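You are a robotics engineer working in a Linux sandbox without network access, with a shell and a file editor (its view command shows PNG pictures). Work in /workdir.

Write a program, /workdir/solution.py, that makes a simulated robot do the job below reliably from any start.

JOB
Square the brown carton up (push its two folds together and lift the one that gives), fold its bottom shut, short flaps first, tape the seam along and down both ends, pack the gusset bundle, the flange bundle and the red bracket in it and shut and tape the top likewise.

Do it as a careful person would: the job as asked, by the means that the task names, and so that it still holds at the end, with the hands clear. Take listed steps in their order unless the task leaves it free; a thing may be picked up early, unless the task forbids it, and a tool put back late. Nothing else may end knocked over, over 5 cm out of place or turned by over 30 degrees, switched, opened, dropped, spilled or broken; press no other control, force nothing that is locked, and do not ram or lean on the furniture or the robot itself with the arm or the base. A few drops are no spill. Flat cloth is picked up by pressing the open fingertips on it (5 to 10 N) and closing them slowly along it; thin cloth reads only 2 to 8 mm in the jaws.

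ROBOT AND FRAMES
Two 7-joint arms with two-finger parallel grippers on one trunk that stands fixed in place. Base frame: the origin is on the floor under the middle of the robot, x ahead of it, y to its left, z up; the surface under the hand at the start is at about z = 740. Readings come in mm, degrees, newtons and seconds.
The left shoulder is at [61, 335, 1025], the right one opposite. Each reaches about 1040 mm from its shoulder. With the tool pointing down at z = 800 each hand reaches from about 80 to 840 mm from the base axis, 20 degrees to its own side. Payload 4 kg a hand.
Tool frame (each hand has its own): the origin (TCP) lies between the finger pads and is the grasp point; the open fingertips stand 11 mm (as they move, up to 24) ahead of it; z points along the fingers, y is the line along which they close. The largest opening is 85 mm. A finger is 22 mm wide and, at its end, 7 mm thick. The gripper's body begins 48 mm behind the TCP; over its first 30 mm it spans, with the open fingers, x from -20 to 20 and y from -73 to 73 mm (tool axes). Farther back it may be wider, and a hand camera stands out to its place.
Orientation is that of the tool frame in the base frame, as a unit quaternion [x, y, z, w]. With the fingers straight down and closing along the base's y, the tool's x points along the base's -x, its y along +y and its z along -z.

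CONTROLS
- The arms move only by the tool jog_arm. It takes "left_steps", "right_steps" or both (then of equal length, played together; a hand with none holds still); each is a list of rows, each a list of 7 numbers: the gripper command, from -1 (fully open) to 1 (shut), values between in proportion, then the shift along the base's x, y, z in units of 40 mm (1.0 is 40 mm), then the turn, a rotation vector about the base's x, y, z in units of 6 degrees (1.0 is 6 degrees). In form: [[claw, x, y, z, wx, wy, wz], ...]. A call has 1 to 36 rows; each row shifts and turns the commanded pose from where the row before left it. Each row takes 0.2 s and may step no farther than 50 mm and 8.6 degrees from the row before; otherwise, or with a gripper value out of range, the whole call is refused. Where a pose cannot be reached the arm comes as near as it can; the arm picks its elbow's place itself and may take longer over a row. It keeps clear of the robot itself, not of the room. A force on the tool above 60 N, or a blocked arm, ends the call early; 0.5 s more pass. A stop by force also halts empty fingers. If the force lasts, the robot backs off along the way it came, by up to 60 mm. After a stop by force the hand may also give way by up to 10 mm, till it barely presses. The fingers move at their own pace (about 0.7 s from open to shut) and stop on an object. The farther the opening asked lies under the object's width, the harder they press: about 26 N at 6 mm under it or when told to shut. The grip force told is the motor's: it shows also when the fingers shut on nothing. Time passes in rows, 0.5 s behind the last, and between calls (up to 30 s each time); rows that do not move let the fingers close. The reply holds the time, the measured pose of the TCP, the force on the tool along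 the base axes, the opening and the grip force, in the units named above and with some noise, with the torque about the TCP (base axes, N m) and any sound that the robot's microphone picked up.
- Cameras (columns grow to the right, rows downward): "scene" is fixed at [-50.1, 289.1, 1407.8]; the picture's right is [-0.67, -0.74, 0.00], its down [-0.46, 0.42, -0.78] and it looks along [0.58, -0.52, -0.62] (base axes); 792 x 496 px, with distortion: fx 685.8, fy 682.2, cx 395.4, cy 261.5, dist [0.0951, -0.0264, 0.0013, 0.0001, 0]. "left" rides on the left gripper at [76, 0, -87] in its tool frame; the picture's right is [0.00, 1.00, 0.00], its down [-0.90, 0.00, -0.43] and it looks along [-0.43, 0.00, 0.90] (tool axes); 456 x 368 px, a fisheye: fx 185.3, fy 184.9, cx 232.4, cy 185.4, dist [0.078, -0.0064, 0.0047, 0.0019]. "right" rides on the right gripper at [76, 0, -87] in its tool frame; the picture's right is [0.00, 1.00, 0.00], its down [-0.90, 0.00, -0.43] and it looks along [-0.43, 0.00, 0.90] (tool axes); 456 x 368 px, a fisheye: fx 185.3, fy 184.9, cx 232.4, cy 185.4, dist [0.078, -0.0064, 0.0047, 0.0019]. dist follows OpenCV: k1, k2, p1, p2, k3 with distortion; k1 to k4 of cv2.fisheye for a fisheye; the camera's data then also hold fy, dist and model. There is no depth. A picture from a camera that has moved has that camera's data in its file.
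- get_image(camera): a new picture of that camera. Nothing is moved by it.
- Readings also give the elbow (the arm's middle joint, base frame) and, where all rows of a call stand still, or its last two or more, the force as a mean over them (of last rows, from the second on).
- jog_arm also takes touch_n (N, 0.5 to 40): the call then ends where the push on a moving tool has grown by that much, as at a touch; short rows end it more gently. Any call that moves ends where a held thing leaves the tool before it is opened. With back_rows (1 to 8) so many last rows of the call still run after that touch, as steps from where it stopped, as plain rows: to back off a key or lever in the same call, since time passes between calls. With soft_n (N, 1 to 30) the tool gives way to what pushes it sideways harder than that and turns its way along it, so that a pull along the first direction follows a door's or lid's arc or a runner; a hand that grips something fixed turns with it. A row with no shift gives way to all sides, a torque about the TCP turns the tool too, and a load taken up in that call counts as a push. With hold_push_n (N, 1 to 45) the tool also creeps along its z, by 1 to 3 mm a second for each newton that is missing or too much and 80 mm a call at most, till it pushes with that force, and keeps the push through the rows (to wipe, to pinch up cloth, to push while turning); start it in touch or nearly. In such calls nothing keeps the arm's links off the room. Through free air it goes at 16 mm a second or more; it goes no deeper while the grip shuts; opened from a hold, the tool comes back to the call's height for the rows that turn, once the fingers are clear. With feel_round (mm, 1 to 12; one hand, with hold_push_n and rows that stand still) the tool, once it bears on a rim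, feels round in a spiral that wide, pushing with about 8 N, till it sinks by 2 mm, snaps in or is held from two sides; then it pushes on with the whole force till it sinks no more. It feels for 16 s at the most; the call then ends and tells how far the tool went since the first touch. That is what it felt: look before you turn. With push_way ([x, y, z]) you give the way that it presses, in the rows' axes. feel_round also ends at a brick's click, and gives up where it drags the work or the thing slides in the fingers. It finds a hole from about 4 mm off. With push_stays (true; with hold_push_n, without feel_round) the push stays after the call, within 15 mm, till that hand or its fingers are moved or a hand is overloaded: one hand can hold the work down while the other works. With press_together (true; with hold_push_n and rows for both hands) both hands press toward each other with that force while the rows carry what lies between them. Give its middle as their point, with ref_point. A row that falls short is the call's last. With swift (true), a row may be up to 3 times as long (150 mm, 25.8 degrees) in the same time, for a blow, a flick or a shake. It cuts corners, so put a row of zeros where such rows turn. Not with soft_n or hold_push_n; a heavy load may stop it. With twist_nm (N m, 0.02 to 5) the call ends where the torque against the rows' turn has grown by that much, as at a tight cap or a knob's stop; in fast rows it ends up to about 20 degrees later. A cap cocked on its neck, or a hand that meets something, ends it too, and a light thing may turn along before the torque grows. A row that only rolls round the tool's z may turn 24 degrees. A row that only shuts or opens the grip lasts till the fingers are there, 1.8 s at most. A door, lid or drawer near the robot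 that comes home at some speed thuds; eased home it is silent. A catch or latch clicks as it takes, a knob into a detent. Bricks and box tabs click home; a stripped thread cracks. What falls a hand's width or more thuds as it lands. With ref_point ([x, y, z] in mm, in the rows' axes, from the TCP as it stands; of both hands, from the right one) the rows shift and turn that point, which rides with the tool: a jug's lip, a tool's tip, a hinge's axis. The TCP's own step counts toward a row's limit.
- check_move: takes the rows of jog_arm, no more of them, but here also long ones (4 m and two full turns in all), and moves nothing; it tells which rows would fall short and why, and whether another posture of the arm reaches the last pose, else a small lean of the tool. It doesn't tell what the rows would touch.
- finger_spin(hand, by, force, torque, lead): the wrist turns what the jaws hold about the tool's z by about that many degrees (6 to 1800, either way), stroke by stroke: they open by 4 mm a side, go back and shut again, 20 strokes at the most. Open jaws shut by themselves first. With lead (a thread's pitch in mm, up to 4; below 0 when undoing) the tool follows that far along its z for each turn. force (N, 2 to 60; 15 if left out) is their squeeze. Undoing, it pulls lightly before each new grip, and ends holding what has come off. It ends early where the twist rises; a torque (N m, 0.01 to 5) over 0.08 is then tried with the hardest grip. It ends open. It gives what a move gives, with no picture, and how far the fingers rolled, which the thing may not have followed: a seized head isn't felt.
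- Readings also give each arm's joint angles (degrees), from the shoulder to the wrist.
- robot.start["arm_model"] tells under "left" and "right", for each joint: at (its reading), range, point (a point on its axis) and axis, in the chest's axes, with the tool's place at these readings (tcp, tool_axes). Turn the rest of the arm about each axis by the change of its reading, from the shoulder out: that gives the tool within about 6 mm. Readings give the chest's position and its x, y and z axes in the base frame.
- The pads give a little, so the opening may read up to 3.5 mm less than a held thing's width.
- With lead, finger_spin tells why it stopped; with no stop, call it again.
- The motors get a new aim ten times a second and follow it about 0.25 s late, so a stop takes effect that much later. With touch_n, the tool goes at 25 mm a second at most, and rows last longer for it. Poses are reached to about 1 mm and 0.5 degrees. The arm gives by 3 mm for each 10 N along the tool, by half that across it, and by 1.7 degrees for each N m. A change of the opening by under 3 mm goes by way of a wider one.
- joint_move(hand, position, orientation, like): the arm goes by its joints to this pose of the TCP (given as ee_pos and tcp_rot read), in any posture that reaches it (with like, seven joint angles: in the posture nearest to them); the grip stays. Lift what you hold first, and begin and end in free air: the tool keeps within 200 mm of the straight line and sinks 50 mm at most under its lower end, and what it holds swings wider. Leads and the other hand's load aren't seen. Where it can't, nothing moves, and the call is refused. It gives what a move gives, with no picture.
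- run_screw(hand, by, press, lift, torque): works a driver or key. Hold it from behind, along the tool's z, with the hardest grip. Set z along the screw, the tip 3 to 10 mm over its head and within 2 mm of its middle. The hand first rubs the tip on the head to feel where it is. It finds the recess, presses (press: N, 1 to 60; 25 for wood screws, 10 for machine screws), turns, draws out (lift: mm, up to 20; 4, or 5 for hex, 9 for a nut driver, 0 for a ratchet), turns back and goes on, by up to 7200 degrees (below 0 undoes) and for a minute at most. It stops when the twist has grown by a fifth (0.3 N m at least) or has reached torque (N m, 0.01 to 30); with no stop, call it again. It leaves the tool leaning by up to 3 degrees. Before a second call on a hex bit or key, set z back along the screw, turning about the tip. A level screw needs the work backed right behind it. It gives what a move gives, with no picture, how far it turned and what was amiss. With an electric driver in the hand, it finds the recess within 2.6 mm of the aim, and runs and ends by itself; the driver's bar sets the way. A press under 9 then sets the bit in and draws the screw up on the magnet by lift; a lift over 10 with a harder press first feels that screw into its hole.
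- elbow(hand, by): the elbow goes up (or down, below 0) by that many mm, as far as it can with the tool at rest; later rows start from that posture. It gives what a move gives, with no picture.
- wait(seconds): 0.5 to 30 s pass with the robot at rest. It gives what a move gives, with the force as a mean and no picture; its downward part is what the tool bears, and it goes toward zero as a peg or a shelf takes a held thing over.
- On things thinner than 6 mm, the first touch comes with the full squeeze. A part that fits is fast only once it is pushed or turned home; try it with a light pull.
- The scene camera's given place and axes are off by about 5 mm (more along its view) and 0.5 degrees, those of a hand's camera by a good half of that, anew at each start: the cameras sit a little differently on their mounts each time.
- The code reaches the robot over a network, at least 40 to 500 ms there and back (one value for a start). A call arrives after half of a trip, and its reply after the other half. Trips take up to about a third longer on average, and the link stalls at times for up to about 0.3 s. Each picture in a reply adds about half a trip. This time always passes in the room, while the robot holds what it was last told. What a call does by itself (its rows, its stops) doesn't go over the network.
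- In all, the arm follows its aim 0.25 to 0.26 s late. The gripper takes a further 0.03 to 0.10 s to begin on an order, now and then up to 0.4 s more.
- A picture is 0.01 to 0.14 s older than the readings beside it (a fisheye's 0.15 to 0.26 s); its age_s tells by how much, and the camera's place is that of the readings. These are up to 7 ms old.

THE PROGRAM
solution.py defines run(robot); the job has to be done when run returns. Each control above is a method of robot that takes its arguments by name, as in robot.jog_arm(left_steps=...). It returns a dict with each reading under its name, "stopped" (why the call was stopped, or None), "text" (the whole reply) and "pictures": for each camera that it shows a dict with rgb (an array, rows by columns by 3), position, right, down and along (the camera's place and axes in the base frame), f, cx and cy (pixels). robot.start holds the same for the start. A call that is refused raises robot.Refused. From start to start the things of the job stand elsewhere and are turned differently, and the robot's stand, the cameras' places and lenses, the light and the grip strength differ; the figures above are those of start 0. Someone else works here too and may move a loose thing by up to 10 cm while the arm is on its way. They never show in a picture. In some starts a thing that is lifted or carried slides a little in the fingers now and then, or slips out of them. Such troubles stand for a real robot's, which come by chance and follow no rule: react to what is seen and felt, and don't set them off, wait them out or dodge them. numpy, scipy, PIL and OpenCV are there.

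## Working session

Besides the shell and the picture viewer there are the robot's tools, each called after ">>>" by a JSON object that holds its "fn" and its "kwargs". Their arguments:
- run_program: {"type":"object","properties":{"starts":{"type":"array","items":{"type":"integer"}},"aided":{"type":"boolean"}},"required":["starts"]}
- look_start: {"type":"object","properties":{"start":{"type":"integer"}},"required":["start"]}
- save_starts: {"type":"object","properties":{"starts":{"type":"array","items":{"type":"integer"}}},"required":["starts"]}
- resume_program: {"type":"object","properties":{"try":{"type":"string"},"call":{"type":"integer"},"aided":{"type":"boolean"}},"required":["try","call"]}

Start 0 reads:
t: 0.0
left_ee_pos: [538.0, 75.4, 1053.9]
left_tcp_rot: [0.0, 1.0, 0.0, 0.0]
left_force: [0.4, 0.9, -0.2]
left_torque: [0.03, 0.02, 0.0]
left_opening: 85.3
left_gripper_force: 0.2
left_joint angles: [15.2, 35.3, -26.5, 59.3, 14.9, 88.5, 142.2]
left_elbow: [293.5, 274.7, 1372.4]
right_ee_pos: [474.1, -266.1, 1047.3]
right_tcp_rot: [0.0, 1.0, 0.0, 0.001]
right_force: [0.0, -0.3, 0.1]
right_torque: [0.0, 0.01, -0.01]
right_opening: 85.4
right_gripper_force: 0.0
right_joint angles: [-36.8, 35.4, -79.0, 86.4, 34.7, 86.6, 137.8]
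right_elbow: [245.7, -481.2, 1374.2]
chest position: [-0.0, -0.1, 1024.7]
chest axes: [[1.0, 0.0004, 0.0], [-0.0004, 1.0, 0.0], [0.0, 0.0, 1.0]]
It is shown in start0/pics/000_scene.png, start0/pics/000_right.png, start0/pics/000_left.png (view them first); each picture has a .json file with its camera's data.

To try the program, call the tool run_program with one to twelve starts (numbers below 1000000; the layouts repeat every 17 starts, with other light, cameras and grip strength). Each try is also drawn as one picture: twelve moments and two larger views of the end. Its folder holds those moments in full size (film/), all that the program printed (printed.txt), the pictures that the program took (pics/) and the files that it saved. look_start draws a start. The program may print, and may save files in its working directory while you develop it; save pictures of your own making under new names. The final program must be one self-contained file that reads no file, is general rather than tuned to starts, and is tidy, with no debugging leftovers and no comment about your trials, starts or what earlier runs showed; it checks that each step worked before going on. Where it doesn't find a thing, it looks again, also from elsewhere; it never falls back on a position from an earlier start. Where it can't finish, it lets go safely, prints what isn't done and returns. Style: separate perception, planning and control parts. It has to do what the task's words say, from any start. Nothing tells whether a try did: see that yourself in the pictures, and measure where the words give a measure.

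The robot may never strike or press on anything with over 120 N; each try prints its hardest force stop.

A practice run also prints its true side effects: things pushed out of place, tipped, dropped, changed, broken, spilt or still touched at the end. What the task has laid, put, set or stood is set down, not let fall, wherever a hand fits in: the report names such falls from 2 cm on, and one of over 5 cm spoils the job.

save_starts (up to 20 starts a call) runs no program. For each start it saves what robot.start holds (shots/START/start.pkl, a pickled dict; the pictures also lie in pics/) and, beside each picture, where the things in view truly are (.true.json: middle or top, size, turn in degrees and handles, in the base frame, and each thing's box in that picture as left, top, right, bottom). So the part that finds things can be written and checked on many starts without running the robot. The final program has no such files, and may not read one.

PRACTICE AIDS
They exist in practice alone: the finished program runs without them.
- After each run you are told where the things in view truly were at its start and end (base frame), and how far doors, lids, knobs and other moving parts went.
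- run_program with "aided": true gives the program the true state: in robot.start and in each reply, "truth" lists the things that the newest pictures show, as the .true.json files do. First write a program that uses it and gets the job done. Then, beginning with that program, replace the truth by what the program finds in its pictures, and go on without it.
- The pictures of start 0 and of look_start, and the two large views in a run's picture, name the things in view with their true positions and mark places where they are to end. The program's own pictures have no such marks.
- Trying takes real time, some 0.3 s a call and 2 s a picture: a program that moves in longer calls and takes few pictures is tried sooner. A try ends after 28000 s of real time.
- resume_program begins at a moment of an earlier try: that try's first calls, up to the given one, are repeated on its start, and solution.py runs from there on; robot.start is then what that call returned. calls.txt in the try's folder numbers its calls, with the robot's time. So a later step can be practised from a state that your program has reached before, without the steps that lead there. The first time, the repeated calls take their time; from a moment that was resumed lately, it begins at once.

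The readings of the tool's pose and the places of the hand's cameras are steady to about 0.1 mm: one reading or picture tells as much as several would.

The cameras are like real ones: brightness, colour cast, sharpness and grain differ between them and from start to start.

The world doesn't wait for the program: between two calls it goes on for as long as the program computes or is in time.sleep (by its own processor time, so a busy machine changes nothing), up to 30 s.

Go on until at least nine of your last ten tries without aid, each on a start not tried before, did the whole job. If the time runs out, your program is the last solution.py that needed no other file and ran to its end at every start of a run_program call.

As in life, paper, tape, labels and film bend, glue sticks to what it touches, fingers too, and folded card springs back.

```bash
cd /workdir; ls -laR . | head -50; cat start0/pics/*.json; nproc; free -g; python3 -V; pip list 2>/dev/null
```

```text
.:
total 16
drwxr-xr-x  4 agent agent 4096 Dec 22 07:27 .
drwxr-xr-x 22 root  root  4096 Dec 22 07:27 ..
drwxr-xr-x  2 agent agent 4096 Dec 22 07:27 pics
drwxr-xr-x  3 agent agent 4096 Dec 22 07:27 start0

./pics:
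total 8
drwxr-xr-x 2 agent agent 4096 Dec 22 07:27 .
drwxr-xr-x 4 agent agent 4096 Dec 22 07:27 ..

./start0:
total 12
drwxr-xr-x 3 agent agent 4096 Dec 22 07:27 .
drwxr-xr-x 4 agent agent 4096 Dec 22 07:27 ..
drwxr-xr-x 2 agent agent 4096 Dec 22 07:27 pics

./start0/pics:
total 1032
drwxr-xr-x 2 agent agent   4096 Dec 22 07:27 .
drwxr-xr-x 3 agent agent   4096 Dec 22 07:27 ..
-rw-r--r-- 1 agent agent    263 Jan  1  1970 000_left.json
-rw-r--r-- 1 agent agent 240171 Jan  1  1970 000_left.png
-rw-r--r-- 1 agent agent    270 Jan  1  1970 000_right.json
-rw-r--r-- 1 agent agent 234557 Jan  1  1970 000_right.png
-rw-r--r-- 1 agent agent    275 Jan  1  1970 000_scene.json
-rw-r--r-- 1 agent agent 555180 Jan  1  1970 000_scene.png
{"position": [461.3, 75.6, 1140.2], "right": [-0.0015, 1.0, 0.001], "down": [0.903, 0.001, 0.4297], "along": [0.4297, 0.0015, -0.903], "f": 185.3, "cx": 232.4, "cy": 185.4, "fy": 184.9, "dist": [0.078, -0.0064, 0.0047, 0.0019], "model": "fisheye", "age_s": 0.222}{"position": [397.4, -265.9, 1133.9], "right": [-0.0003, 1.0, 0.0015], "down": [0.9026, -0.0003, 0.4306], "along": [0.4306, 0.0016, -0.9026], "f": 185.3, "cx": 232.4, "cy": 185.4, "fy": 184.9, "dist": [0.078, -0.0064, 0.0047, 0.0019], "model": "fisheye", "age_s": 0.169}{"position": [-50.1, 289.1, 1407.8], "right": [-0.6692, -0.7431, 0.0], "down": [-0.4625, 0.4165, -0.7827], "along": [0.5817, -0.5238, -0.6224], "f": 685.8, "cx": 395.4, "cy": 261.5, "fy": 682.2, "dist": [0.0951, -0.0264, 0.0013, 0.0001, 0], "model": "radial", "age_s": 0.094}2
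               total        used        free      shared  buff/cache   available
Mem:               3           0           3           0           0           3
Swap:              0           0           0
Python 3.13.15
```

View /workdir/start0/pics/000_scene.png

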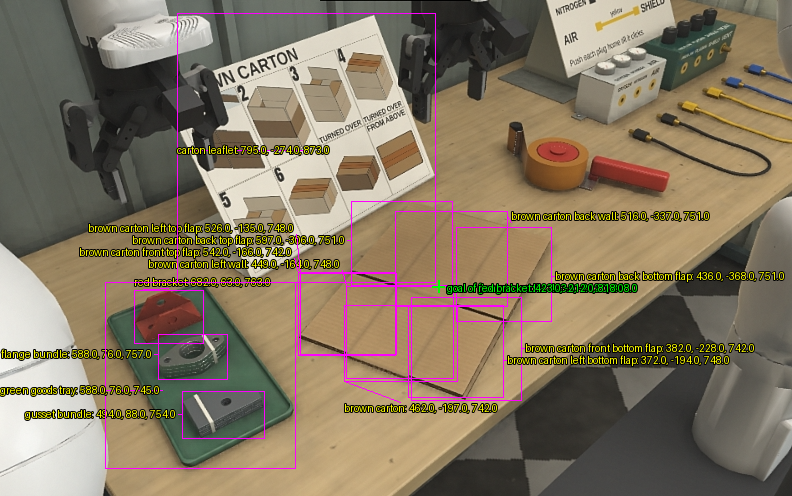

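View /workdir/start0/pics/000_right.png

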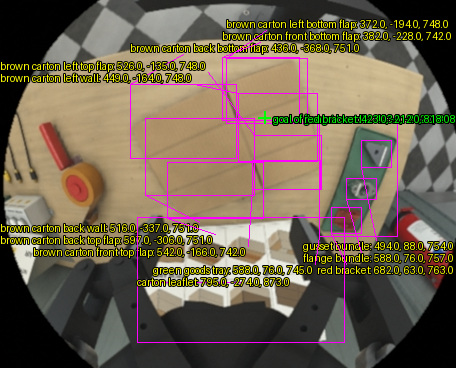

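View /workdir/start0/pics/000_left.png

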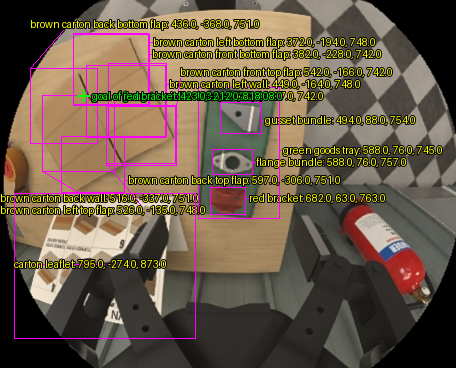

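>>> {"fn": "save_starts", "kwargs": {"starts": [0,1,2,3,4,5,6,7,8,9,10,11,12,13,14,15,16]}}

```text
shots/0: start.pkl, pics/000_scene.true.json, pics/000_right.true.json, pics/000_left.true.json
shots/1: start.pkl, pics/000_scene.true.json, pics/000_right.true.json, pics/000_left.true.json
shots/2: start.pkl, pics/000_scene.true.json, pics/000_right.true.json, pics/000_left.true.json
shots/3: start.pkl, pics/000_scene.true.json, pics/000_right.true.json, pics/000_left.true.json
shots/4: start.pkl, pics/000_scene.true.json, pics/000_right.true.json, pics/000_left.true.json
shots/5: start.pkl, pics/000_scene.true.json, pics/000_right.true.json, pics/000_left.true.json
shots/6: start.pkl, pics/000_scene.true.json, pics/000_right.true.json, pics/000_left.true.json
shots/7: start.pkl, pics/000_scene.true.json, pics/000_right.true.json, pics/000_left.true.json
shots/8: start.pkl, pics/000_scene.true.json, pics/000_right.true.json, pics/000_left.true.json
shots/9: start.pkl, pics/000_scene.true.json, pics/000_right.true.json, pics/000_left.true.json
shots/10: start.pkl, pics/000_scene.true.json, pics/000_right.true.json, pics/000_left.true.json
shots/11: start.pkl, pics/000_scene.true.json, pics/000_right.true.json, pics/000_left.true.json
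shots/12: start.pkl, pics/000_scene.true.json, pics/000_right.true.json, pics/000_left.true.json
shots/13: start.pkl, pics/000_scene.true.json, pics/000_right.true.json, pics/000_left.true.json
shots/14: start.pkl, pics/000_scene.true.json, pics/000_right.true.json, pics/000_left.true.json
shots/15: start.pkl, pics/000_scene.true.json, pics/000_right.true.json, pics/000_left.true.json
shots/16: start.pkl, pics/000_scene.true.json, pics/000_right.true.json, pics/000_left.true.json
```

```bash
cd /workdir; ls -R shots | head -40; ls pics | head; python3 -c "
import numpy, scipy, cv2, PIL; print(numpy.__version__, scipy.__version__, cv2.__version__, PIL.__version__)"; python3 -c "import matplotlib; print(matplotlib.__version__)"; python3 -c "import mujoco"
```

```text
shots:
0
1
10
11
12
13
14
15
16
2
3
4
5
6
7
8
9

shots/0:
pics
start.pkl

shots/0/pics:
000_left.json
000_left.png
000_left.true.json
000_right.json
000_right.png
000_right.true.json
000_scene.json
000_scene.png
000_scene.true.json

shots/1:
pics
start.pkl

shots/1/pics:
000_left.json
2.3.5 1.16.1 4.12.0 12.3.0Traceback (most recent call last):
  File "<string>", line 1, in <module>
    import matplotlib; print(matplotlib.__version__)
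    ^^^^^^^^^^^^^^^^^
ModuleNotFoundError: No module named 'matplotlib'
```

```bash
cd /workdir; python3 -c "
import pickle, json
s=pickle.load(open('shots/0/start.pkl','rb'))
for k,v in s.items():
    if k=='pictures':
        for c,p in v.items(): print(c,{a:(b if a!='rgb' else b.shape) for a,b in p.items()})
    else: print(k,':',v)
print()
t=json.load(open('shots/0/pics/000_scene.true.json'))
print(type(t))
for x in (t if isinstance(t,list) else t.items()): print(x)
"
```

```text
stopped : None
text : t: 0.0
left_ee_pos: [538.0, 75.4, 1053.9]
left_tcp_rot: [0.0, 1.0, 0.0, 0.0]
left_force: [0.4, 0.9, -0.2]
left_torque: [0.03, 0.02, 0.0]
left_opening: 85.3
left_gripper_force: 0.2
left_joint angles: [15.2, 35.3, -26.5, 59.3, 14.9, 88.5, 142.2]
left_elbow: [293.5, 274.7, 1372.4]
right_ee_pos: [474.1, -266.1, 1047.3]
right_tcp_rot: [0.0, 1.0, 0.0, 0.001]
right_force: [0.0, -0.3, 0.1]
right_torque: [0.0, 0.01, -0.01]
right_opening: 85.4
right_gripper_force: 0.0
right_joint angles: [-36.8, 35.4, -79.0, 86.4, 34.7, 86.6, 137.8]
right_elbow: [245.7, -481.2, 1374.2]
chest position: [-0.0, -0.1, 1024.7]
chest axes: [[1.0, 0.0004, 0.0], [-0.0004, 1.0, 0.0], [0.0, 0.0, 1.0]]
t : 0.0
left_ee_pos : [538.0, 75.4, 1053.9]
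left_tcp_rot : [0.0, 1.0, 0.0, 0.0]
left_force : [0.4, 0.9, -0.2]
left_torque : [0.03, 0.02, 0.0]
left_opening : 85.3
left_gripper_force : 0.2
left_joint angles : [15.2, 35.3, -26.5, 59.3, 14.9, 88.5, 142.2]
left_elbow : [293.5, 274.7, 1372.4]
right_ee_pos : [474.1, -266.1, 1047.3]
right_tcp_rot : [0.0, 1.0, 0.0, 0.001]
right_force : [0.0, -0.3, 0.1]
right_torque : [0.0, 0.01, -0.01]
right_opening : 85.4
right_gripper_force : 0.0
right_joint angles : [-36.8, 35.4, -79.0, 86.4, 34.7, 86.6, 137.8]
right_elbow : [245.7, -481.2, 1374.2]
chest position : [-0.0, -0.1, 1024.7]
chest axes : [[1.0, 0.0004, 0.0], [-0.0004, 1.0, 0.0], [0.0, 0.0, 1.0]]
scene {'position': array([ -50.1,  289.1, 1407.8]), 'right': array([-0.6692, -0.7431,  0.    ]), 'down': array([-0.4625,  0.4165, -0.7827]), 'along': array([ 0.5817, -0.5238, -0.6224]), 'f': 685.8, 'cx': 395.4, 'cy': 261.5, 'fy': 682.2, 'dist': array([ 0.0951, -0.0264,  0.0013,  0.0001,  0.    ]), 'model': 'radial', 'age_s': 0.094, 'rgb': (496, 792, 3)}
right {'position': array([ 397.4, -265.9, 1133.9]), 'right': array([-3.0e-04,  1.0e+00,  1.5e-03]), 'down': array([ 9.026e-01, -3.000e-04,  4.306e-01]), 'along': array([ 0.4306,  0.0016, -0.9026]), 'f': 185.3, 'cx': 232.4, 'cy': 185.4, 'fy': 184.9, 'dist': array([ 0.078 , -0.0064,  0.0047,  0.0019]), 'model': 'fisheye', 'age_s': 0.169, 'rgb': (368, 456, 3)}
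left {'position': array([ 461.3,   75.6, 1140.2]), 'right': array([-0.0015,  1.    ,  0.001 ]), 'down': array([0.903 , 0.001 , 0.4297]), 'along': array([ 0.4297,  0.0015, -0.903 ]), 'f': 185.3, 'cx': 232.4, 'cy': 185.4, 'fy': 184.9, 'dist': array([ 0.078 , -0.0064,  0.0047,  0.0019]), 'model': 'fisheye', 'age_s': 0.222, 'rgb': (368, 456, 3)}
arm_model : {'left': {'at': [15.2, 35.26, -26.53, 59.27, 14.94, 88.46, 142.19], 'range': [[-175.0, 175.0], [-126.0, 126.0], [-175.0, 175.0], [2.0, 145.0], [-175.0, 175.0], [-117.0, 117.0], [-175.0, 175.0]], 'point': [[60.0, 330.0, -128.4], [61.4, 335.2, 0.0], [180.3, 309.5, 171.8], [293.7, 272.8, 345.2], [454.7, 140.2, 341.3], [538.3, 75.2, 338.4], [538.2, 75.0, 171.0]], 'axis': [[0.0, 0.0, -1.0], [0.2622, 0.965, 0.0], [0.5571, -0.1514, 0.8166], [0.5865, 0.7678, -0.2578], [0.7901, -0.6125, -0.0268], [0.6127, 0.7903, -0.0001], [0.0001, -0.0001, -1.0]], 'slides': [False, False, False, False, False, False, False], 'tcp': [538.2, 75.0, 28.9], 'tool_axes': [[-1.0, -0.0004, -0.0001], [-0.0004, 1.0, -0.0001], [0.0001, -0.0001, -1.0]]}, 'right': {'at': [-36.79, 35.36, -79.03, 86.38, 34.71, 86.6, 137.84], 'range': [[-175.0, 175.0], [-126.0, 126.0], [-175.0, 175.0], [2.0, 145.0], [-175.0, 175.0], [-117.0, 117.0], [-175.0, 175.0]], 'point': [[60.0, -330.0, -128.4], [56.8, -334.3, 0.0], [150.5, -412.3, 171.6], [244.6, -481.2, 346.8], [395.5, -337.6, 338.2], [473.8, -266.5, 332.0], [473.8, -266.3, 164.6]], 'axis': [[0.0, 0.0, 1.0], [0.5989, 0.8008, 0.0], [-0.4634, 0.3466, -0.8156], [-0.5272, 0.632, 0.5681], [-0.7402, -0.6699, 0.0584], [-0.6711, 0.7414, -0.0004], [-0.001, -0.0003, 1.0]], 'slides': [False, False, False, False, False, False, False], 'tcp': [474.0, -266.2, 22.5], 'tool_axes': [[-1.0, 0.0003, -0.001], [0.0003, 1.0, 0.0003], [0.001, 0.0003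, -1.0]]}}

<class 'dict'>
('time_s', 0.0)
('things', [{'name': 'brown carton', 'centre': [462.0, -197.0, 742.0], 'size': [220.0, 96.0, 4.0], 'yaw': -69.0, 'tilt': 0, 'foot_top_z': [740.0, 743.0], 'box': [344, 305, 457, 381]}, {'name': 'gusset bundle', 'centre': [494.0, 88.0, 754.0], 'size': [80.0, 50.0, 18.0], 'yaw': -97.0, 'tilt': 0, 'foot_top_z': [745.0, 763.0], 'box': [182, 391, 264, 438]}, {'name': 'brown carton inside', 'top': [423.0, -212.0, 818.0], 'size': [208.0, 138.0], 'yaw': -69.0}, {'name': 'flange bundle', 'centre': [588.0, 76.0, 757.0], 'size': [86.0, 48.0, 24.0], 'yaw': -97.0, 'tilt': 0, 'foot_top_z': [745.0, 769.0], 'box': [158, 334, 227, 379]}, {'name': 'red bracket', 'centre': [682.0, 63.0, 763.0], 'size': [80.0, 48.0, 36.0], 'yaw': -97.0, 'tilt': 0, 'foot_top_z': [745.0, 781.0], 'box': [134, 290, 203, 343]}, {'name': 'brown carton back wall', 'centre': [516.0, -337.0, 751.0], 'moves': 'turns', 'axis': [-0.93, -0.36, 0.0], 'pivot': [556.0, -439.0, 749.0], 'now': 178.0, 'shut_open': [90.0, 0.0], 'box': [395, 211, 507, 306]}, {'name': 'green goods tray', 'centre': [588.0, 76.0, 745.0], 'size': [140.0, 300.0, 11.0], 'yaw': -97.0, 'tilt': 0, 'foot_top_z': [740.0, 751.0], 'box': [105, 282, 295, 468]}, {'name': 'brown carton back bottom flap', 'centre': [436.0, -368.0, 751.0], 'handles': [[421.0, -412.0, 751.0]], 'moves': 'turns', 'axis': [0.36, -0.93, 0.0], 'pivot': [471.0, -354.0, 751.0], 'now': 0.0, 'shut_open': [90.0, 0.0], 'box': [456, 227, 551, 321]}, {'name': 'brown carton left wall', 'centre': [449.0, -164.0, 748.0], 'moves': 'turns', 'axis': [-0.93, -0.36, 0.0], 'pivot': [476.0, -234.0, 749.0], 'now': 2.0, 'shut_open': [90.0, 0.0], 'box': [346, 286, 453, 378]}, {'name': 'brown carton front bottom flap', 'centre': [382.0, -228.0, 742.0], 'handles': [[341.0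, -206.0, 742.0]], 'moves': 'turns', 'axis': [-0.36, 0.93, 0.0], 'pivot': [417.0, -215.0, 742.0], 'now': 0.0, 'shut_open': [90.0, 0.0], 'box': [411, 297, 521, 400]}, {'name': 'brown carton back top flap', 'centre': [597.0, -306.0, 751.0], 'handles': [[625.0, -295.0, 751.0]], 'moves': 'turns', 'axis': [-0.36, 0.93, 0.0], 'pivot': [561.0, -319.0, 751.0], 'now': 0.0, 'shut_open': [90.0, 0.0], 'box': [351, 201, 452, 285]}, {'name': 'brown carton left bottom flap', 'centre': [372.0, -194.0, 748.0], 'handles': [[353.0, -227.0, 749.0]], 'moves': 'turns', 'axis': [0.36, -0.93, 0.03], 'pivot': [408.0, -180.0, 748.0], 'now': 0.0, 'shut_open': [90.0, 0.0], 'box': [408, 305, 503, 397]}, {'name': 'brown carton front top flap', 'centre': [542.0, -166.0, 742.0], 'handles': [[570.0, -155.0, 742.0]], 'moves': 'turns', 'axis': [0.36, -0.93, 0.0], 'pivot': [507.0, -180.0, 742.0], 'now': 0.0, 'shut_open': [90.0, 0.0], 'box': [298, 272, 395, 355]}, {'name': 'brown carton left top flap', 'centre': [526.0, -135.0, 748.0], 'handles': [[554.0, -124.0, 748.0]], 'moves': 'turns', 'axis': [-0.36, 0.93, -0.03], 'pivot': [491.0, -148.0, 748.0], 'now': 0.0, 'shut_open': [90.0, 0.0], 'box': [300, 273, 396, 354]}, {'name': 'carton leaflet', 'centre': [795.0, -274.0, 873.0], 'size': [420.0, 193.0, 265.0], 'yaw': -86.0, 'tilt': 0, 'foot_top_z': [740.0, 1005.0], 'box': [177, 13, 435, 282]}])
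```

View /workdir/shots/0/pics/000_scene.png

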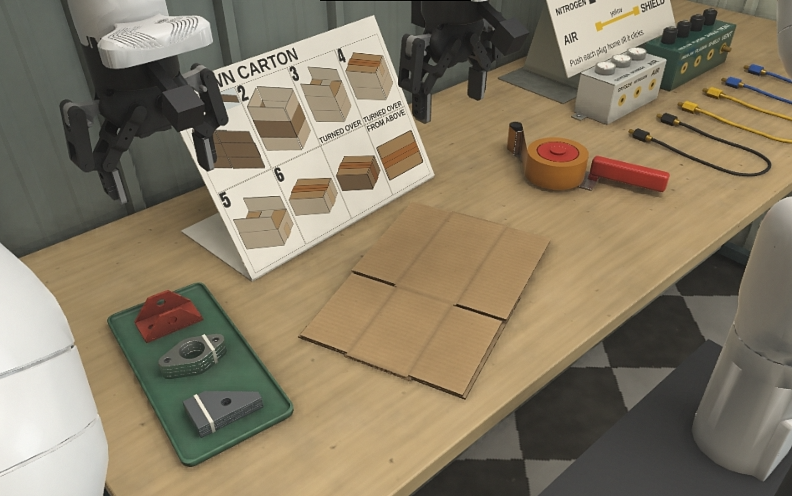

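```bash
cd /workdir; mkdir -p v; python3 -c "
from PIL import Image
import json
for k,rng in enumerate([range(1,7),range(7,13),range(13,17)]):
    W=Image.new('RGB',(792*2,496*3))
    for i,s in enumerate(rng):
        im=Image.open(f'shots/{s}/pics/000_scene.png'); print(s, im.size)
        W.paste(im,((i%2)*792,(i//2)*496))
    W.save(f'v/m{k}.png')
for s in range(17):
    print('---',s)
    seen={}
    for c in ['scene','left','right']:
        for t in json.load(open(f'shots/{s}/pics/000_{c}.true.json'))['things']:
            seen[t['name']]=t
    for n,t in seen.items():
        if 'flap' in n or 'wall' in n: continue
        print(n,{k:v for k,v in t.items() if k not in ('name','box','tilt')})
"
```

```text
1 (792, 496)
2 (792, 496)
3 (792, 496)
4 (792, 496)
5 (792, 496)
6 (792, 496)
7 (792, 496)
8 (792, 496)
9 (792, 496)
10 (792, 496)
11 (792, 496)
12 (792, 496)
13 (792, 496)
14 (792, 496)
15 (792, 496)
16 (792, 496)
--- 0
brown carton {'centre': [462.0, -197.0, 742.0], 'size': [220.0, 96.0, 4.0], 'yaw': -69.0, 'foot_top_z': [740.0, 743.0]}
gusset bundle {'centre': [494.0, 88.0, 754.0], 'size': [80.0, 50.0, 18.0], 'yaw': -97.0, 'foot_top_z': [745.0, 763.0]}
brown carton inside {'top': [423.0, -212.0, 818.0], 'size': [208.0, 138.0], 'yaw': -69.0}
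flange bundle {'centre': [588.0, 76.0, 757.0], 'size': [86.0, 48.0, 24.0], 'yaw': -97.0, 'foot_top_z': [745.0, 769.0]}
red bracket {'centre': [682.0, 63.0, 763.0], 'size': [80.0, 48.0, 36.0], 'yaw': -97.0, 'foot_top_z': [745.0, 781.0]}
green goods tray {'centre': [588.0, 76.0, 745.0], 'size': [140.0, 300.0, 11.0], 'yaw': -97.0, 'foot_top_z': [740.0, 751.0]}
carton leaflet {'centre': [795.0, -274.0, 873.0], 'size': [420.0, 193.0, 265.0], 'yaw': -86.0, 'foot_top_z': [740.0, 1005.0]}
--- 1
brown carton {'centre': [365.0, -205.0, 742.0], 'size': [220.0, 96.0, 4.0], 'yaw': -97.0, 'foot_top_z': [740.0, 743.0]}
gusset bundle {'centre': [311.0, 7.0, 754.0], 'size': [80.0, 50.0, 18.0], 'yaw': -89.0, 'foot_top_z': [745.0, 763.0]}
brown carton inside {'top': [324.0, -200.0, 818.0], 'size': [208.0, 138.0], 'yaw': -97.0}
flange bundle {'centre': [406.0, 8.0, 757.0], 'size': [86.0, 48.0, 24.0], 'yaw': -89.0, 'foot_top_z': [745.0, 769.0]}
red bracket {'centre': [501.0, 9.0, 763.0], 'size': [80.0, 48.0, 36.0], 'yaw': -89.0, 'foot_top_z': [745.0, 781.0]}
green goods tray {'centre': [406.0, 8.0, 745.0], 'size': [140.0, 300.0, 11.0], 'yaw': -89.0, 'foot_top_z': [740.0, 751.0]}
red tape gun {'centre': [452.0, -542.0, 769.0], 'size': [307.0, 125.0, 58.0], 'yaw': -12.0, 'foot_top_z': [740.0, 798.0], 'handles': [[357.0, -540.0, 769.0]]}
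--- 2
brown carton {'centre': [411.0, -141.0, 742.0], 'size': [220.0, 96.0, 4.0], 'yaw': -89.0, 'foot_top_z': [740.0, 743.0]}
gusset bundle {'centre': [633.0, 238.0, 754.0], 'size': [80.0, 50.0, 18.0], 'yaw': 133.0, 'foot_top_z': [745.0, 763.0]}
brown carton inside {'top': [368.0, -142.0, 818.0], 'size': [208.0, 138.0], 'yaw': -89.0}
flange bundle {'centre': [563.0, 174.0, 757.0], 'size': [86.0, 48.0, 24.0], 'yaw': 133.0, 'foot_top_z': [745.0, 769.0]}
red bracket {'centre': [493.0, 109.0, 763.0], 'size': [80.0, 48.0, 36.0], 'yaw': 133.0, 'foot_top_z': [745.0, 781.0]}
green goods tray {'centre': [563.0, 174.0, 745.0], 'size': [140.0, 300.0, 11.0], 'yaw': 133.0, 'foot_top_z': [740.0, 751.0]}
red tape gun {'centre': [526.0, -538.0, 769.0], 'size': [307.0, 125.0, 58.0], 'yaw': -27.0, 'foot_top_z': [740.0, 798.0], 'handles': [[435.0, -510.0, 769.0]]}
--- 3
gusset bundle {'centre': [585.0, 104.0, 754.0], 'size': [80.0, 50.0, 18.0], 'yaw': 91.0, 'foot_top_z': [745.0, 763.0]}
brown carton inside {'top': [369.0, -118.0, 818.0], 'size': [208.0, 138.0], 'yaw': -112.0}
flange bundle {'centre': [490.0, 102.0, 757.0], 'size': [86.0, 48.0, 24.0], 'yaw': 91.0, 'foot_top_z': [745.0, 769.0]}
red bracket {'centre': [395.0, 100.0, 763.0], 'size': [80.0, 48.0, 36.0], 'yaw': 91.0, 'foot_top_z': [745.0, 781.0]}
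red tape gun {'centre': [470.0, -516.0, 769.0], 'size': [307.0, 125.0, 58.0], 'yaw': -5.0, 'foot_top_z': [740.0, 798.0], 'handles': [[376.0, -525.0, 769.0]]}
carton leaflet {'centre': [699.0, -200.0, 873.0], 'size': [420.0, 193.0, 265.0], 'yaw': -88.0, 'foot_top_z': [740.0, 1005.0]}
green goods tray {'centre': [490.0, 102.0, 745.0], 'size': [140.0, 300.0, 11.0], 'yaw': 91.0, 'foot_top_z': [740.0, 751.0]}
--- 4
brown carton {'centre': [424.0, -170.0, 742.0], 'size': [220.0, 96.0, 4.0], 'yaw': -66.0, 'foot_top_z': [740.0, 743.0]}
gusset bundle {'centre': [382.0, 123.0, 754.0], 'size': [80.0, 50.0, 18.0], 'yaw': -60.0, 'foot_top_z': [745.0, 763.0]}
brown carton inside {'top': [386.0, -187.0, 818.0], 'size': [208.0, 138.0], 'yaw': -66.0}
flange bundle {'centre': [464.0, 171.0, 757.0], 'size': [86.0, 48.0, 24.0], 'yaw': -60.0, 'foot_top_z': [745.0, 769.0]}
red bracket {'centre': [547.0, 218.0, 763.0], 'size': [80.0, 48.0, 36.0], 'yaw': -60.0, 'foot_top_z': [745.0, 781.0]}
green goods tray {'centre': [464.0, 171.0, 745.0], 'size': [140.0, 300.0, 11.0], 'yaw': -60.0, 'foot_top_z': [740.0, 751.0]}
red tape gun {'centre': [476.0, -529.0, 769.0], 'size': [307.0, 125.0, 58.0], 'yaw': -8.0, 'foot_top_z': [740.0, 798.0], 'handles': [[381.0, -534.0, 769.0]]}
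carton leaflet {'centre': [800.0, -234.0, 873.0], 'size': [420.0, 193.0, 265.0], 'yaw': -96.0, 'foot_top_z': [740.0, 1005.0]}
--- 5
gusset bundle {'centre': [555.0, 228.0, 754.0], 'size': [80.0, 50.0, 18.0], 'yaw': 137.0, 'foot_top_z': [745.0, 763.0]}
brown carton inside {'top': [451.0, -157.0, 818.0], 'size': [208.0, 138.0], 'yaw': -108.0}
flange bundle {'centre': [491.0, 158.0, 757.0], 'size': [86.0, 48.0, 24.0], 'yaw': 137.0, 'foot_top_z': [745.0, 769.0]}
red bracket {'centre': [427.0, 88.0, 763.0], 'size': [80.0, 48.0, 36.0], 'yaw': 137.0, 'foot_top_z': [745.0, 781.0]}
green goods tray {'centre': [491.0, 158.0, 745.0], 'size': [140.0, 300.0, 11.0], 'yaw': 137.0, 'foot_top_z': [740.0, 751.0]}
--- 6
gusset bundle {'centre': [538.0, 181.0, 754.0], 'size': [80.0, 50.0, 18.0], 'yaw': 147.0, 'foot_top_z': [745.0, 763.0]}
brown carton inside {'top': [374.0, -194.0, 818.0], 'size': [208.0, 138.0], 'yaw': -99.0}
flange bundle {'centre': [485.0, 102.0, 757.0], 'size': [86.0, 48.0, 24.0], 'yaw': 147.0, 'foot_top_z': [745.0, 769.0]}
red bracket {'centre': [433.0, 22.0, 763.0], 'size': [80.0, 48.0, 36.0], 'yaw': 147.0, 'foot_top_z': [745.0, 781.0]}
green goods tray {'centre': [485.0, 102.0, 745.0], 'size': [140.0, 300.0, 11.0], 'yaw': 147.0, 'foot_top_z': [740.0, 751.0]}
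--- 7
brown carton {'centre': [493.0, -79.0, 742.0], 'size': [220.0, 96.0, 4.0], 'yaw': -66.0, 'foot_top_z': [740.0, 743.0]}
gusset bundle {'centre': [508.0, 214.0, 754.0], 'size': [80.0, 50.0, 18.0], 'yaw': -106.0, 'foot_top_z': [745.0, 763.0]}
brown carton inside {'top': [455.0, -97.0, 818.0], 'size': [208.0, 138.0], 'yaw': -66.0}
flange bundle {'centre': [599.0, 189.0, 757.0], 'size': [86.0, 48.0, 24.0], 'yaw': -106.0, 'foot_top_z': [745.0, 769.0]}
red bracket {'centre': [691.0, 163.0, 763.0], 'size': [80.0, 48.0, 36.0], 'yaw': -106.0, 'foot_top_z': [745.0, 781.0]}
green goods tray {'centre': [599.0, 189.0, 745.0], 'size': [140.0, 300.0, 11.0], 'yaw': -106.0, 'foot_top_z': [740.0, 751.0]}
--- 8
gusset bundle {'centre': [507.0, 219.0, 754.0], 'size': [80.0, 50.0, 18.0], 'yaw': -172.0, 'foot_top_z': [745.0, 763.0]}
brown carton inside {'top': [459.0, -226.0, 818.0], 'size': [208.0, 138.0], 'yaw': -95.0}
flange bundle {'centre': [521.0, 125.0, 757.0], 'size': [86.0, 48.0, 24.0], 'yaw': -172.0, 'foot_top_z': [745.0, 769.0]}
red bracket {'centre': [534.0, 31.0, 763.0], 'size': [80.0, 48.0, 36.0], 'yaw': -172.0, 'foot_top_z': [745.0, 781.0]}
red tape gun {'centre': [498.0, -612.0, 769.0], 'size': [307.0, 125.0, 58.0], 'yaw': 10.0, 'foot_top_z': [740.0, 798.0], 'handles': [[409.0, -645.0, 769.0]]}
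green goods tray {'centre': [521.0, 125.0, 745.0], 'size': [140.0, 300.0, 11.0], 'yaw': -172.0, 'foot_top_z': [740.0, 751.0]}
--- 9
gusset bundle {'centre': [365.0, 288.0, 754.0], 'size': [80.0, 50.0, 18.0], 'yaw': -141.0, 'foot_top_z': [745.0, 763.0]}
brown carton inside {'top': [395.0, -109.0, 818.0], 'size': [208.0, 138.0], 'yaw': -110.0}
flange bundle {'centre': [424.0, 215.0, 757.0], 'size': [86.0, 48.0, 24.0], 'yaw': -141.0, 'foot_top_z': [745.0, 769.0]}
red bracket {'centre': [484.0, 141.0, 763.0], 'size': [80.0, 48.0, 36.0], 'yaw': -141.0, 'foot_top_z': [745.0, 781.0]}
green goods tray {'centre': [424.0, 215.0, 745.0], 'size': [140.0, 300.0, 11.0], 'yaw': -141.0, 'foot_top_z': [740.0, 751.0]}
--- 10
brown carton {'centre': [458.0, -94.0, 742.0], 'size': [220.0, 96.0, 4.0], 'yaw': -76.0, 'foot_top_z': [740.0, 743.0]}
gusset bundle {'centre': [661.0, 126.0, 754.0], 'size': [80.0, 50.0, 18.0], 'yaw': 86.0, 'foot_top_z': [745.0, 763.0]}
brown carton inside {'top': [417.0, -104.0, 818.0], 'size': [208.0, 138.0], 'yaw': -76.0}
flange bundle {'centre': [567.0, 133.0, 757.0], 'size': [86.0, 48.0, 24.0], 'yaw': 86.0, 'foot_top_z': [745.0, 769.0]}
red bracket {'centre': [472.0, 140.0, 763.0], 'size': [80.0, 48.0, 36.0], 'yaw': 86.0, 'foot_top_z': [745.0, 781.0]}
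green goods tray {'centre': [567.0, 133.0, 745.0], 'size': [140.0, 300.0, 11.0], 'yaw': 86.0, 'foot_top_z': [740.0, 751.0]}
carton leaflet {'centre': [754.0, -243.0, 873.0], 'size': [420.0, 193.0, 265.0], 'yaw': -85.0, 'foot_top_z': [740.0, 1005.0]}
red tape gun {'centre': [450.0, -487.0, 769.0], 'size': [307.0, 125.0, 58.0], 'yaw': 13.0, 'foot_top_z': [740.0, 798.0], 'handles': [[363.0, -525.0, 769.0]]}
--- 11
brown carton {'centre': [533.0, -166.0, 742.0], 'size': [220.0, 96.0, 4.0], 'yaw': -83.0, 'foot_top_z': [740.0, 743.0]}
gusset bundle {'centre': [536.0, 22.0, 754.0], 'size': [80.0, 50.0, 18.0], 'yaw': -3.0, 'foot_top_z': [745.0, 763.0]}
brown carton inside {'top': [491.0, -170.0, 818.0], 'size': [208.0, 138.0], 'yaw': -83.0}
flange bundle {'centre': [541.0, 117.0, 757.0], 'size': [86.0, 48.0, 24.0], 'yaw': -3.0, 'foot_top_z': [745.0, 769.0]}
red bracket {'centre': [545.0, 212.0, 763.0], 'size': [80.0, 48.0, 36.0], 'yaw': -3.0, 'foot_top_z': [745.0, 781.0]}
carton leaflet {'centre': [805.0, -285.0, 873.0], 'size': [420.0, 193.0, 265.0], 'yaw': -101.0, 'foot_top_z': [740.0, 1005.0]}
green goods tray {'centre': [541.0, 117.0, 745.0], 'size': [140.0, 300.0, 11.0], 'yaw': -3.0, 'foot_top_z': [740.0, 751.0]}
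red tape gun {'centre': [469.0, -629.0, 769.0], 'size': [307.0, 125.0, 58.0], 'yaw': 17.0, 'foot_top_z': [740.0, 798.0], 'handles': [[385.0, -674.0, 769.0]]}
--- 12
brown carton {'centre': [366.0, -110.0, 742.0], 'size': [220.0, 96.0, 4.0], 'yaw': -75.0, 'foot_top_z': [740.0, 743.0]}
gusset bundle {'centre': [629.0, 166.0, 754.0], 'size': [80.0, 50.0, 18.0], 'yaw': 96.0, 'foot_top_z': [745.0, 763.0]}
brown carton inside {'top': [325.0, -121.0, 818.0], 'size': [208.0, 138.0], 'yaw': -75.0}
flange bundle {'centre': [534.0, 156.0, 757.0], 'size': [86.0, 48.0, 24.0], 'yaw': 96.0, 'foot_top_z': [745.0, 769.0]}
red bracket {'centre': [440.0, 145.0, 763.0], 'size': [80.0, 48.0, 36.0], 'yaw': 96.0, 'foot_top_z': [745.0, 781.0]}
carton leaflet {'centre': [733.0, -210.0, 873.0], 'size': [420.0, 193.0, 265.0], 'yaw': -110.0, 'foot_top_z': [740.0, 1005.0]}
green goods tray {'centre': [534.0, 156.0, 745.0], 'size': [140.0, 300.0, 11.0], 'yaw': 96.0, 'foot_top_z': [740.0, 751.0]}
red tape gun {'centre': [484.0, -625.0, 769.0], 'size': [307.0, 125.0, 58.0], 'yaw': 1.0, 'foot_top_z': [740.0, 798.0], 'handles': [[391.0, -644.0, 769.0]]}
--- 13
brown carton {'centre': [414.0, -178.0, 742.0], 'size': [220.0, 96.0, 4.0], 'yaw': -90.0, 'foot_top_z': [740.0, 743.0]}
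gusset bundle {'centre': [397.0, 185.0, 754.0], 'size': [80.0, 50.0, 18.0], 'yaw': -138.0, 'foot_top_z': [745.0, 763.0]}
brown carton inside {'top': [372.0, -178.0, 818.0], 'size': [208.0, 138.0], 'yaw': -90.0}
flange bundle {'centre': [461.0, 115.0, 757.0], 'size': [86.0, 48.0, 24.0], 'yaw': -138.0, 'foot_top_z': [745.0, 769.0]}
red bracket {'centre': [526.0, 45.0, 763.0], 'size': [80.0, 48.0, 36.0], 'yaw': -138.0, 'foot_top_z': [745.0, 781.0]}
green goods tray {'centre': [461.0, 115.0, 745.0], 'size': [140.0, 300.0, 11.0], 'yaw': -138.0, 'foot_top_z': [740.0, 751.0]}
red tape gun {'centre': [482.0, -628.0, 769.0], 'size': [307.0, 125.0, 58.0], 'yaw': 21.0, 'foot_top_z': [740.0, 798.0], 'handles': [[400.0, -677.0, 769.0]]}
--- 14
brown carton {'centre': [488.0, -124.0, 742.0], 'size': [220.0, 96.0, 4.0], 'yaw': -75.0, 'foot_top_z': [740.0, 743.0]}
gusset bundle {'centre': [370.0, 203.0, 754.0], 'size': [80.0, 50.0, 18.0], 'yaw': -87.0, 'foot_top_z': [745.0, 763.0]}
brown carton inside {'top': [448.0, -134.0, 818.0], 'size': [208.0, 138.0], 'yaw': -75.0}
flange bundle {'centre': [465.0, 207.0, 757.0], 'size': [86.0, 48.0, 24.0], 'yaw': -87.0, 'foot_top_z': [745.0, 769.0]}
red bracket {'centre': [560.0, 212.0, 763.0], 'size': [80.0, 48.0, 36.0], 'yaw': -87.0, 'foot_top_z': [745.0, 781.0]}
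green goods tray {'centre': [465.0, 207.0, 745.0], 'size': [140.0, 300.0, 11.0], 'yaw': -87.0, 'foot_top_z': [740.0, 751.0]}
carton leaflet {'centre': [836.0, -70.0, 873.0], 'size': [420.0, 193.0, 265.0], 'yaw': -83.0, 'foot_top_z': [740.0, 1005.0]}
red tape gun {'centre': [482.0, -471.0, 769.0], 'size': [307.0, 125.0, 58.0], 'yaw': -6.0, 'foot_top_z': [740.0, 798.0], 'handles': [[387.0, -479.0, 769.0]]}
--- 15
brown carton {'centre': [440.0, -180.0, 742.0], 'size': [220.0, 96.0, 4.0], 'yaw': -90.0, 'foot_top_z': [740.0, 743.0]}
gusset bundle {'centre': [406.0, 61.0, 754.0], 'size': [80.0, 50.0, 18.0], 'yaw': -56.0, 'foot_top_z': [745.0, 763.0]}
brown carton inside {'top': [398.0, -180.0, 818.0], 'size': [208.0, 138.0], 'yaw': -90.0}
flange bundle {'centre': [485.0, 114.0, 757.0], 'size': [86.0, 48.0, 24.0], 'yaw': -56.0, 'foot_top_z': [745.0, 769.0]}
red bracket {'centre': [564.0, 167.0, 763.0], 'size': [80.0, 48.0, 36.0], 'yaw': -56.0, 'foot_top_z': [745.0, 781.0]}
green goods tray {'centre': [485.0, 114.0, 745.0], 'size': [140.0, 300.0, 11.0], 'yaw': -56.0, 'foot_top_z': [740.0, 751.0]}
red tape gun {'centre': [480.0, -595.0, 769.0], 'size': [307.0, 125.0, 58.0], 'yaw': 0.0, 'foot_top_z': [740.0, 798.0], 'handles': [[386.0, -612.0, 769.0]]}
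--- 16
brown carton {'centre': [396.0, -166.0, 742.0], 'size': [220.0, 96.0, 4.0], 'yaw': -109.0, 'foot_top_z': [740.0, 743.0]}
gusset bundle {'centre': [680.0, 192.0, 754.0], 'size': [80.0, 50.0, 18.0], 'yaw': 90.0, 'foot_top_z': [745.0, 763.0]}
brown carton inside {'top': [356.0, -152.0, 818.0], 'size': [208.0, 138.0], 'yaw': -109.0}
flange bundle {'centre': [585.0, 192.0, 757.0], 'size': [86.0, 48.0, 24.0], 'yaw': 90.0, 'foot_top_z': [745.0, 769.0]}
red bracket {'centre': [490.0, 192.0, 763.0], 'size': [80.0, 48.0, 36.0], 'yaw': 90.0, 'foot_top_z': [745.0, 781.0]}
green goods tray {'centre': [585.0, 192.0, 745.0], 'size': [140.0, 300.0, 11.0], 'yaw': 90.0, 'foot_top_z': [740.0, 751.0]}
carton leaflet {'centre': [732.0, -151.0, 873.0], 'size': [420.0, 193.0, 265.0], 'yaw': -95.0, 'foot_top_z': [740.0, 1005.0]}
red tape gun {'centre': [482.0, -547.0, 769.0], 'size': [307.0, 125.0, 58.0], 'yaw': -14.0, 'foot_top_z': [740.0, 798.0], 'handles': [[387.0, -542.0, 769.0]]}
```

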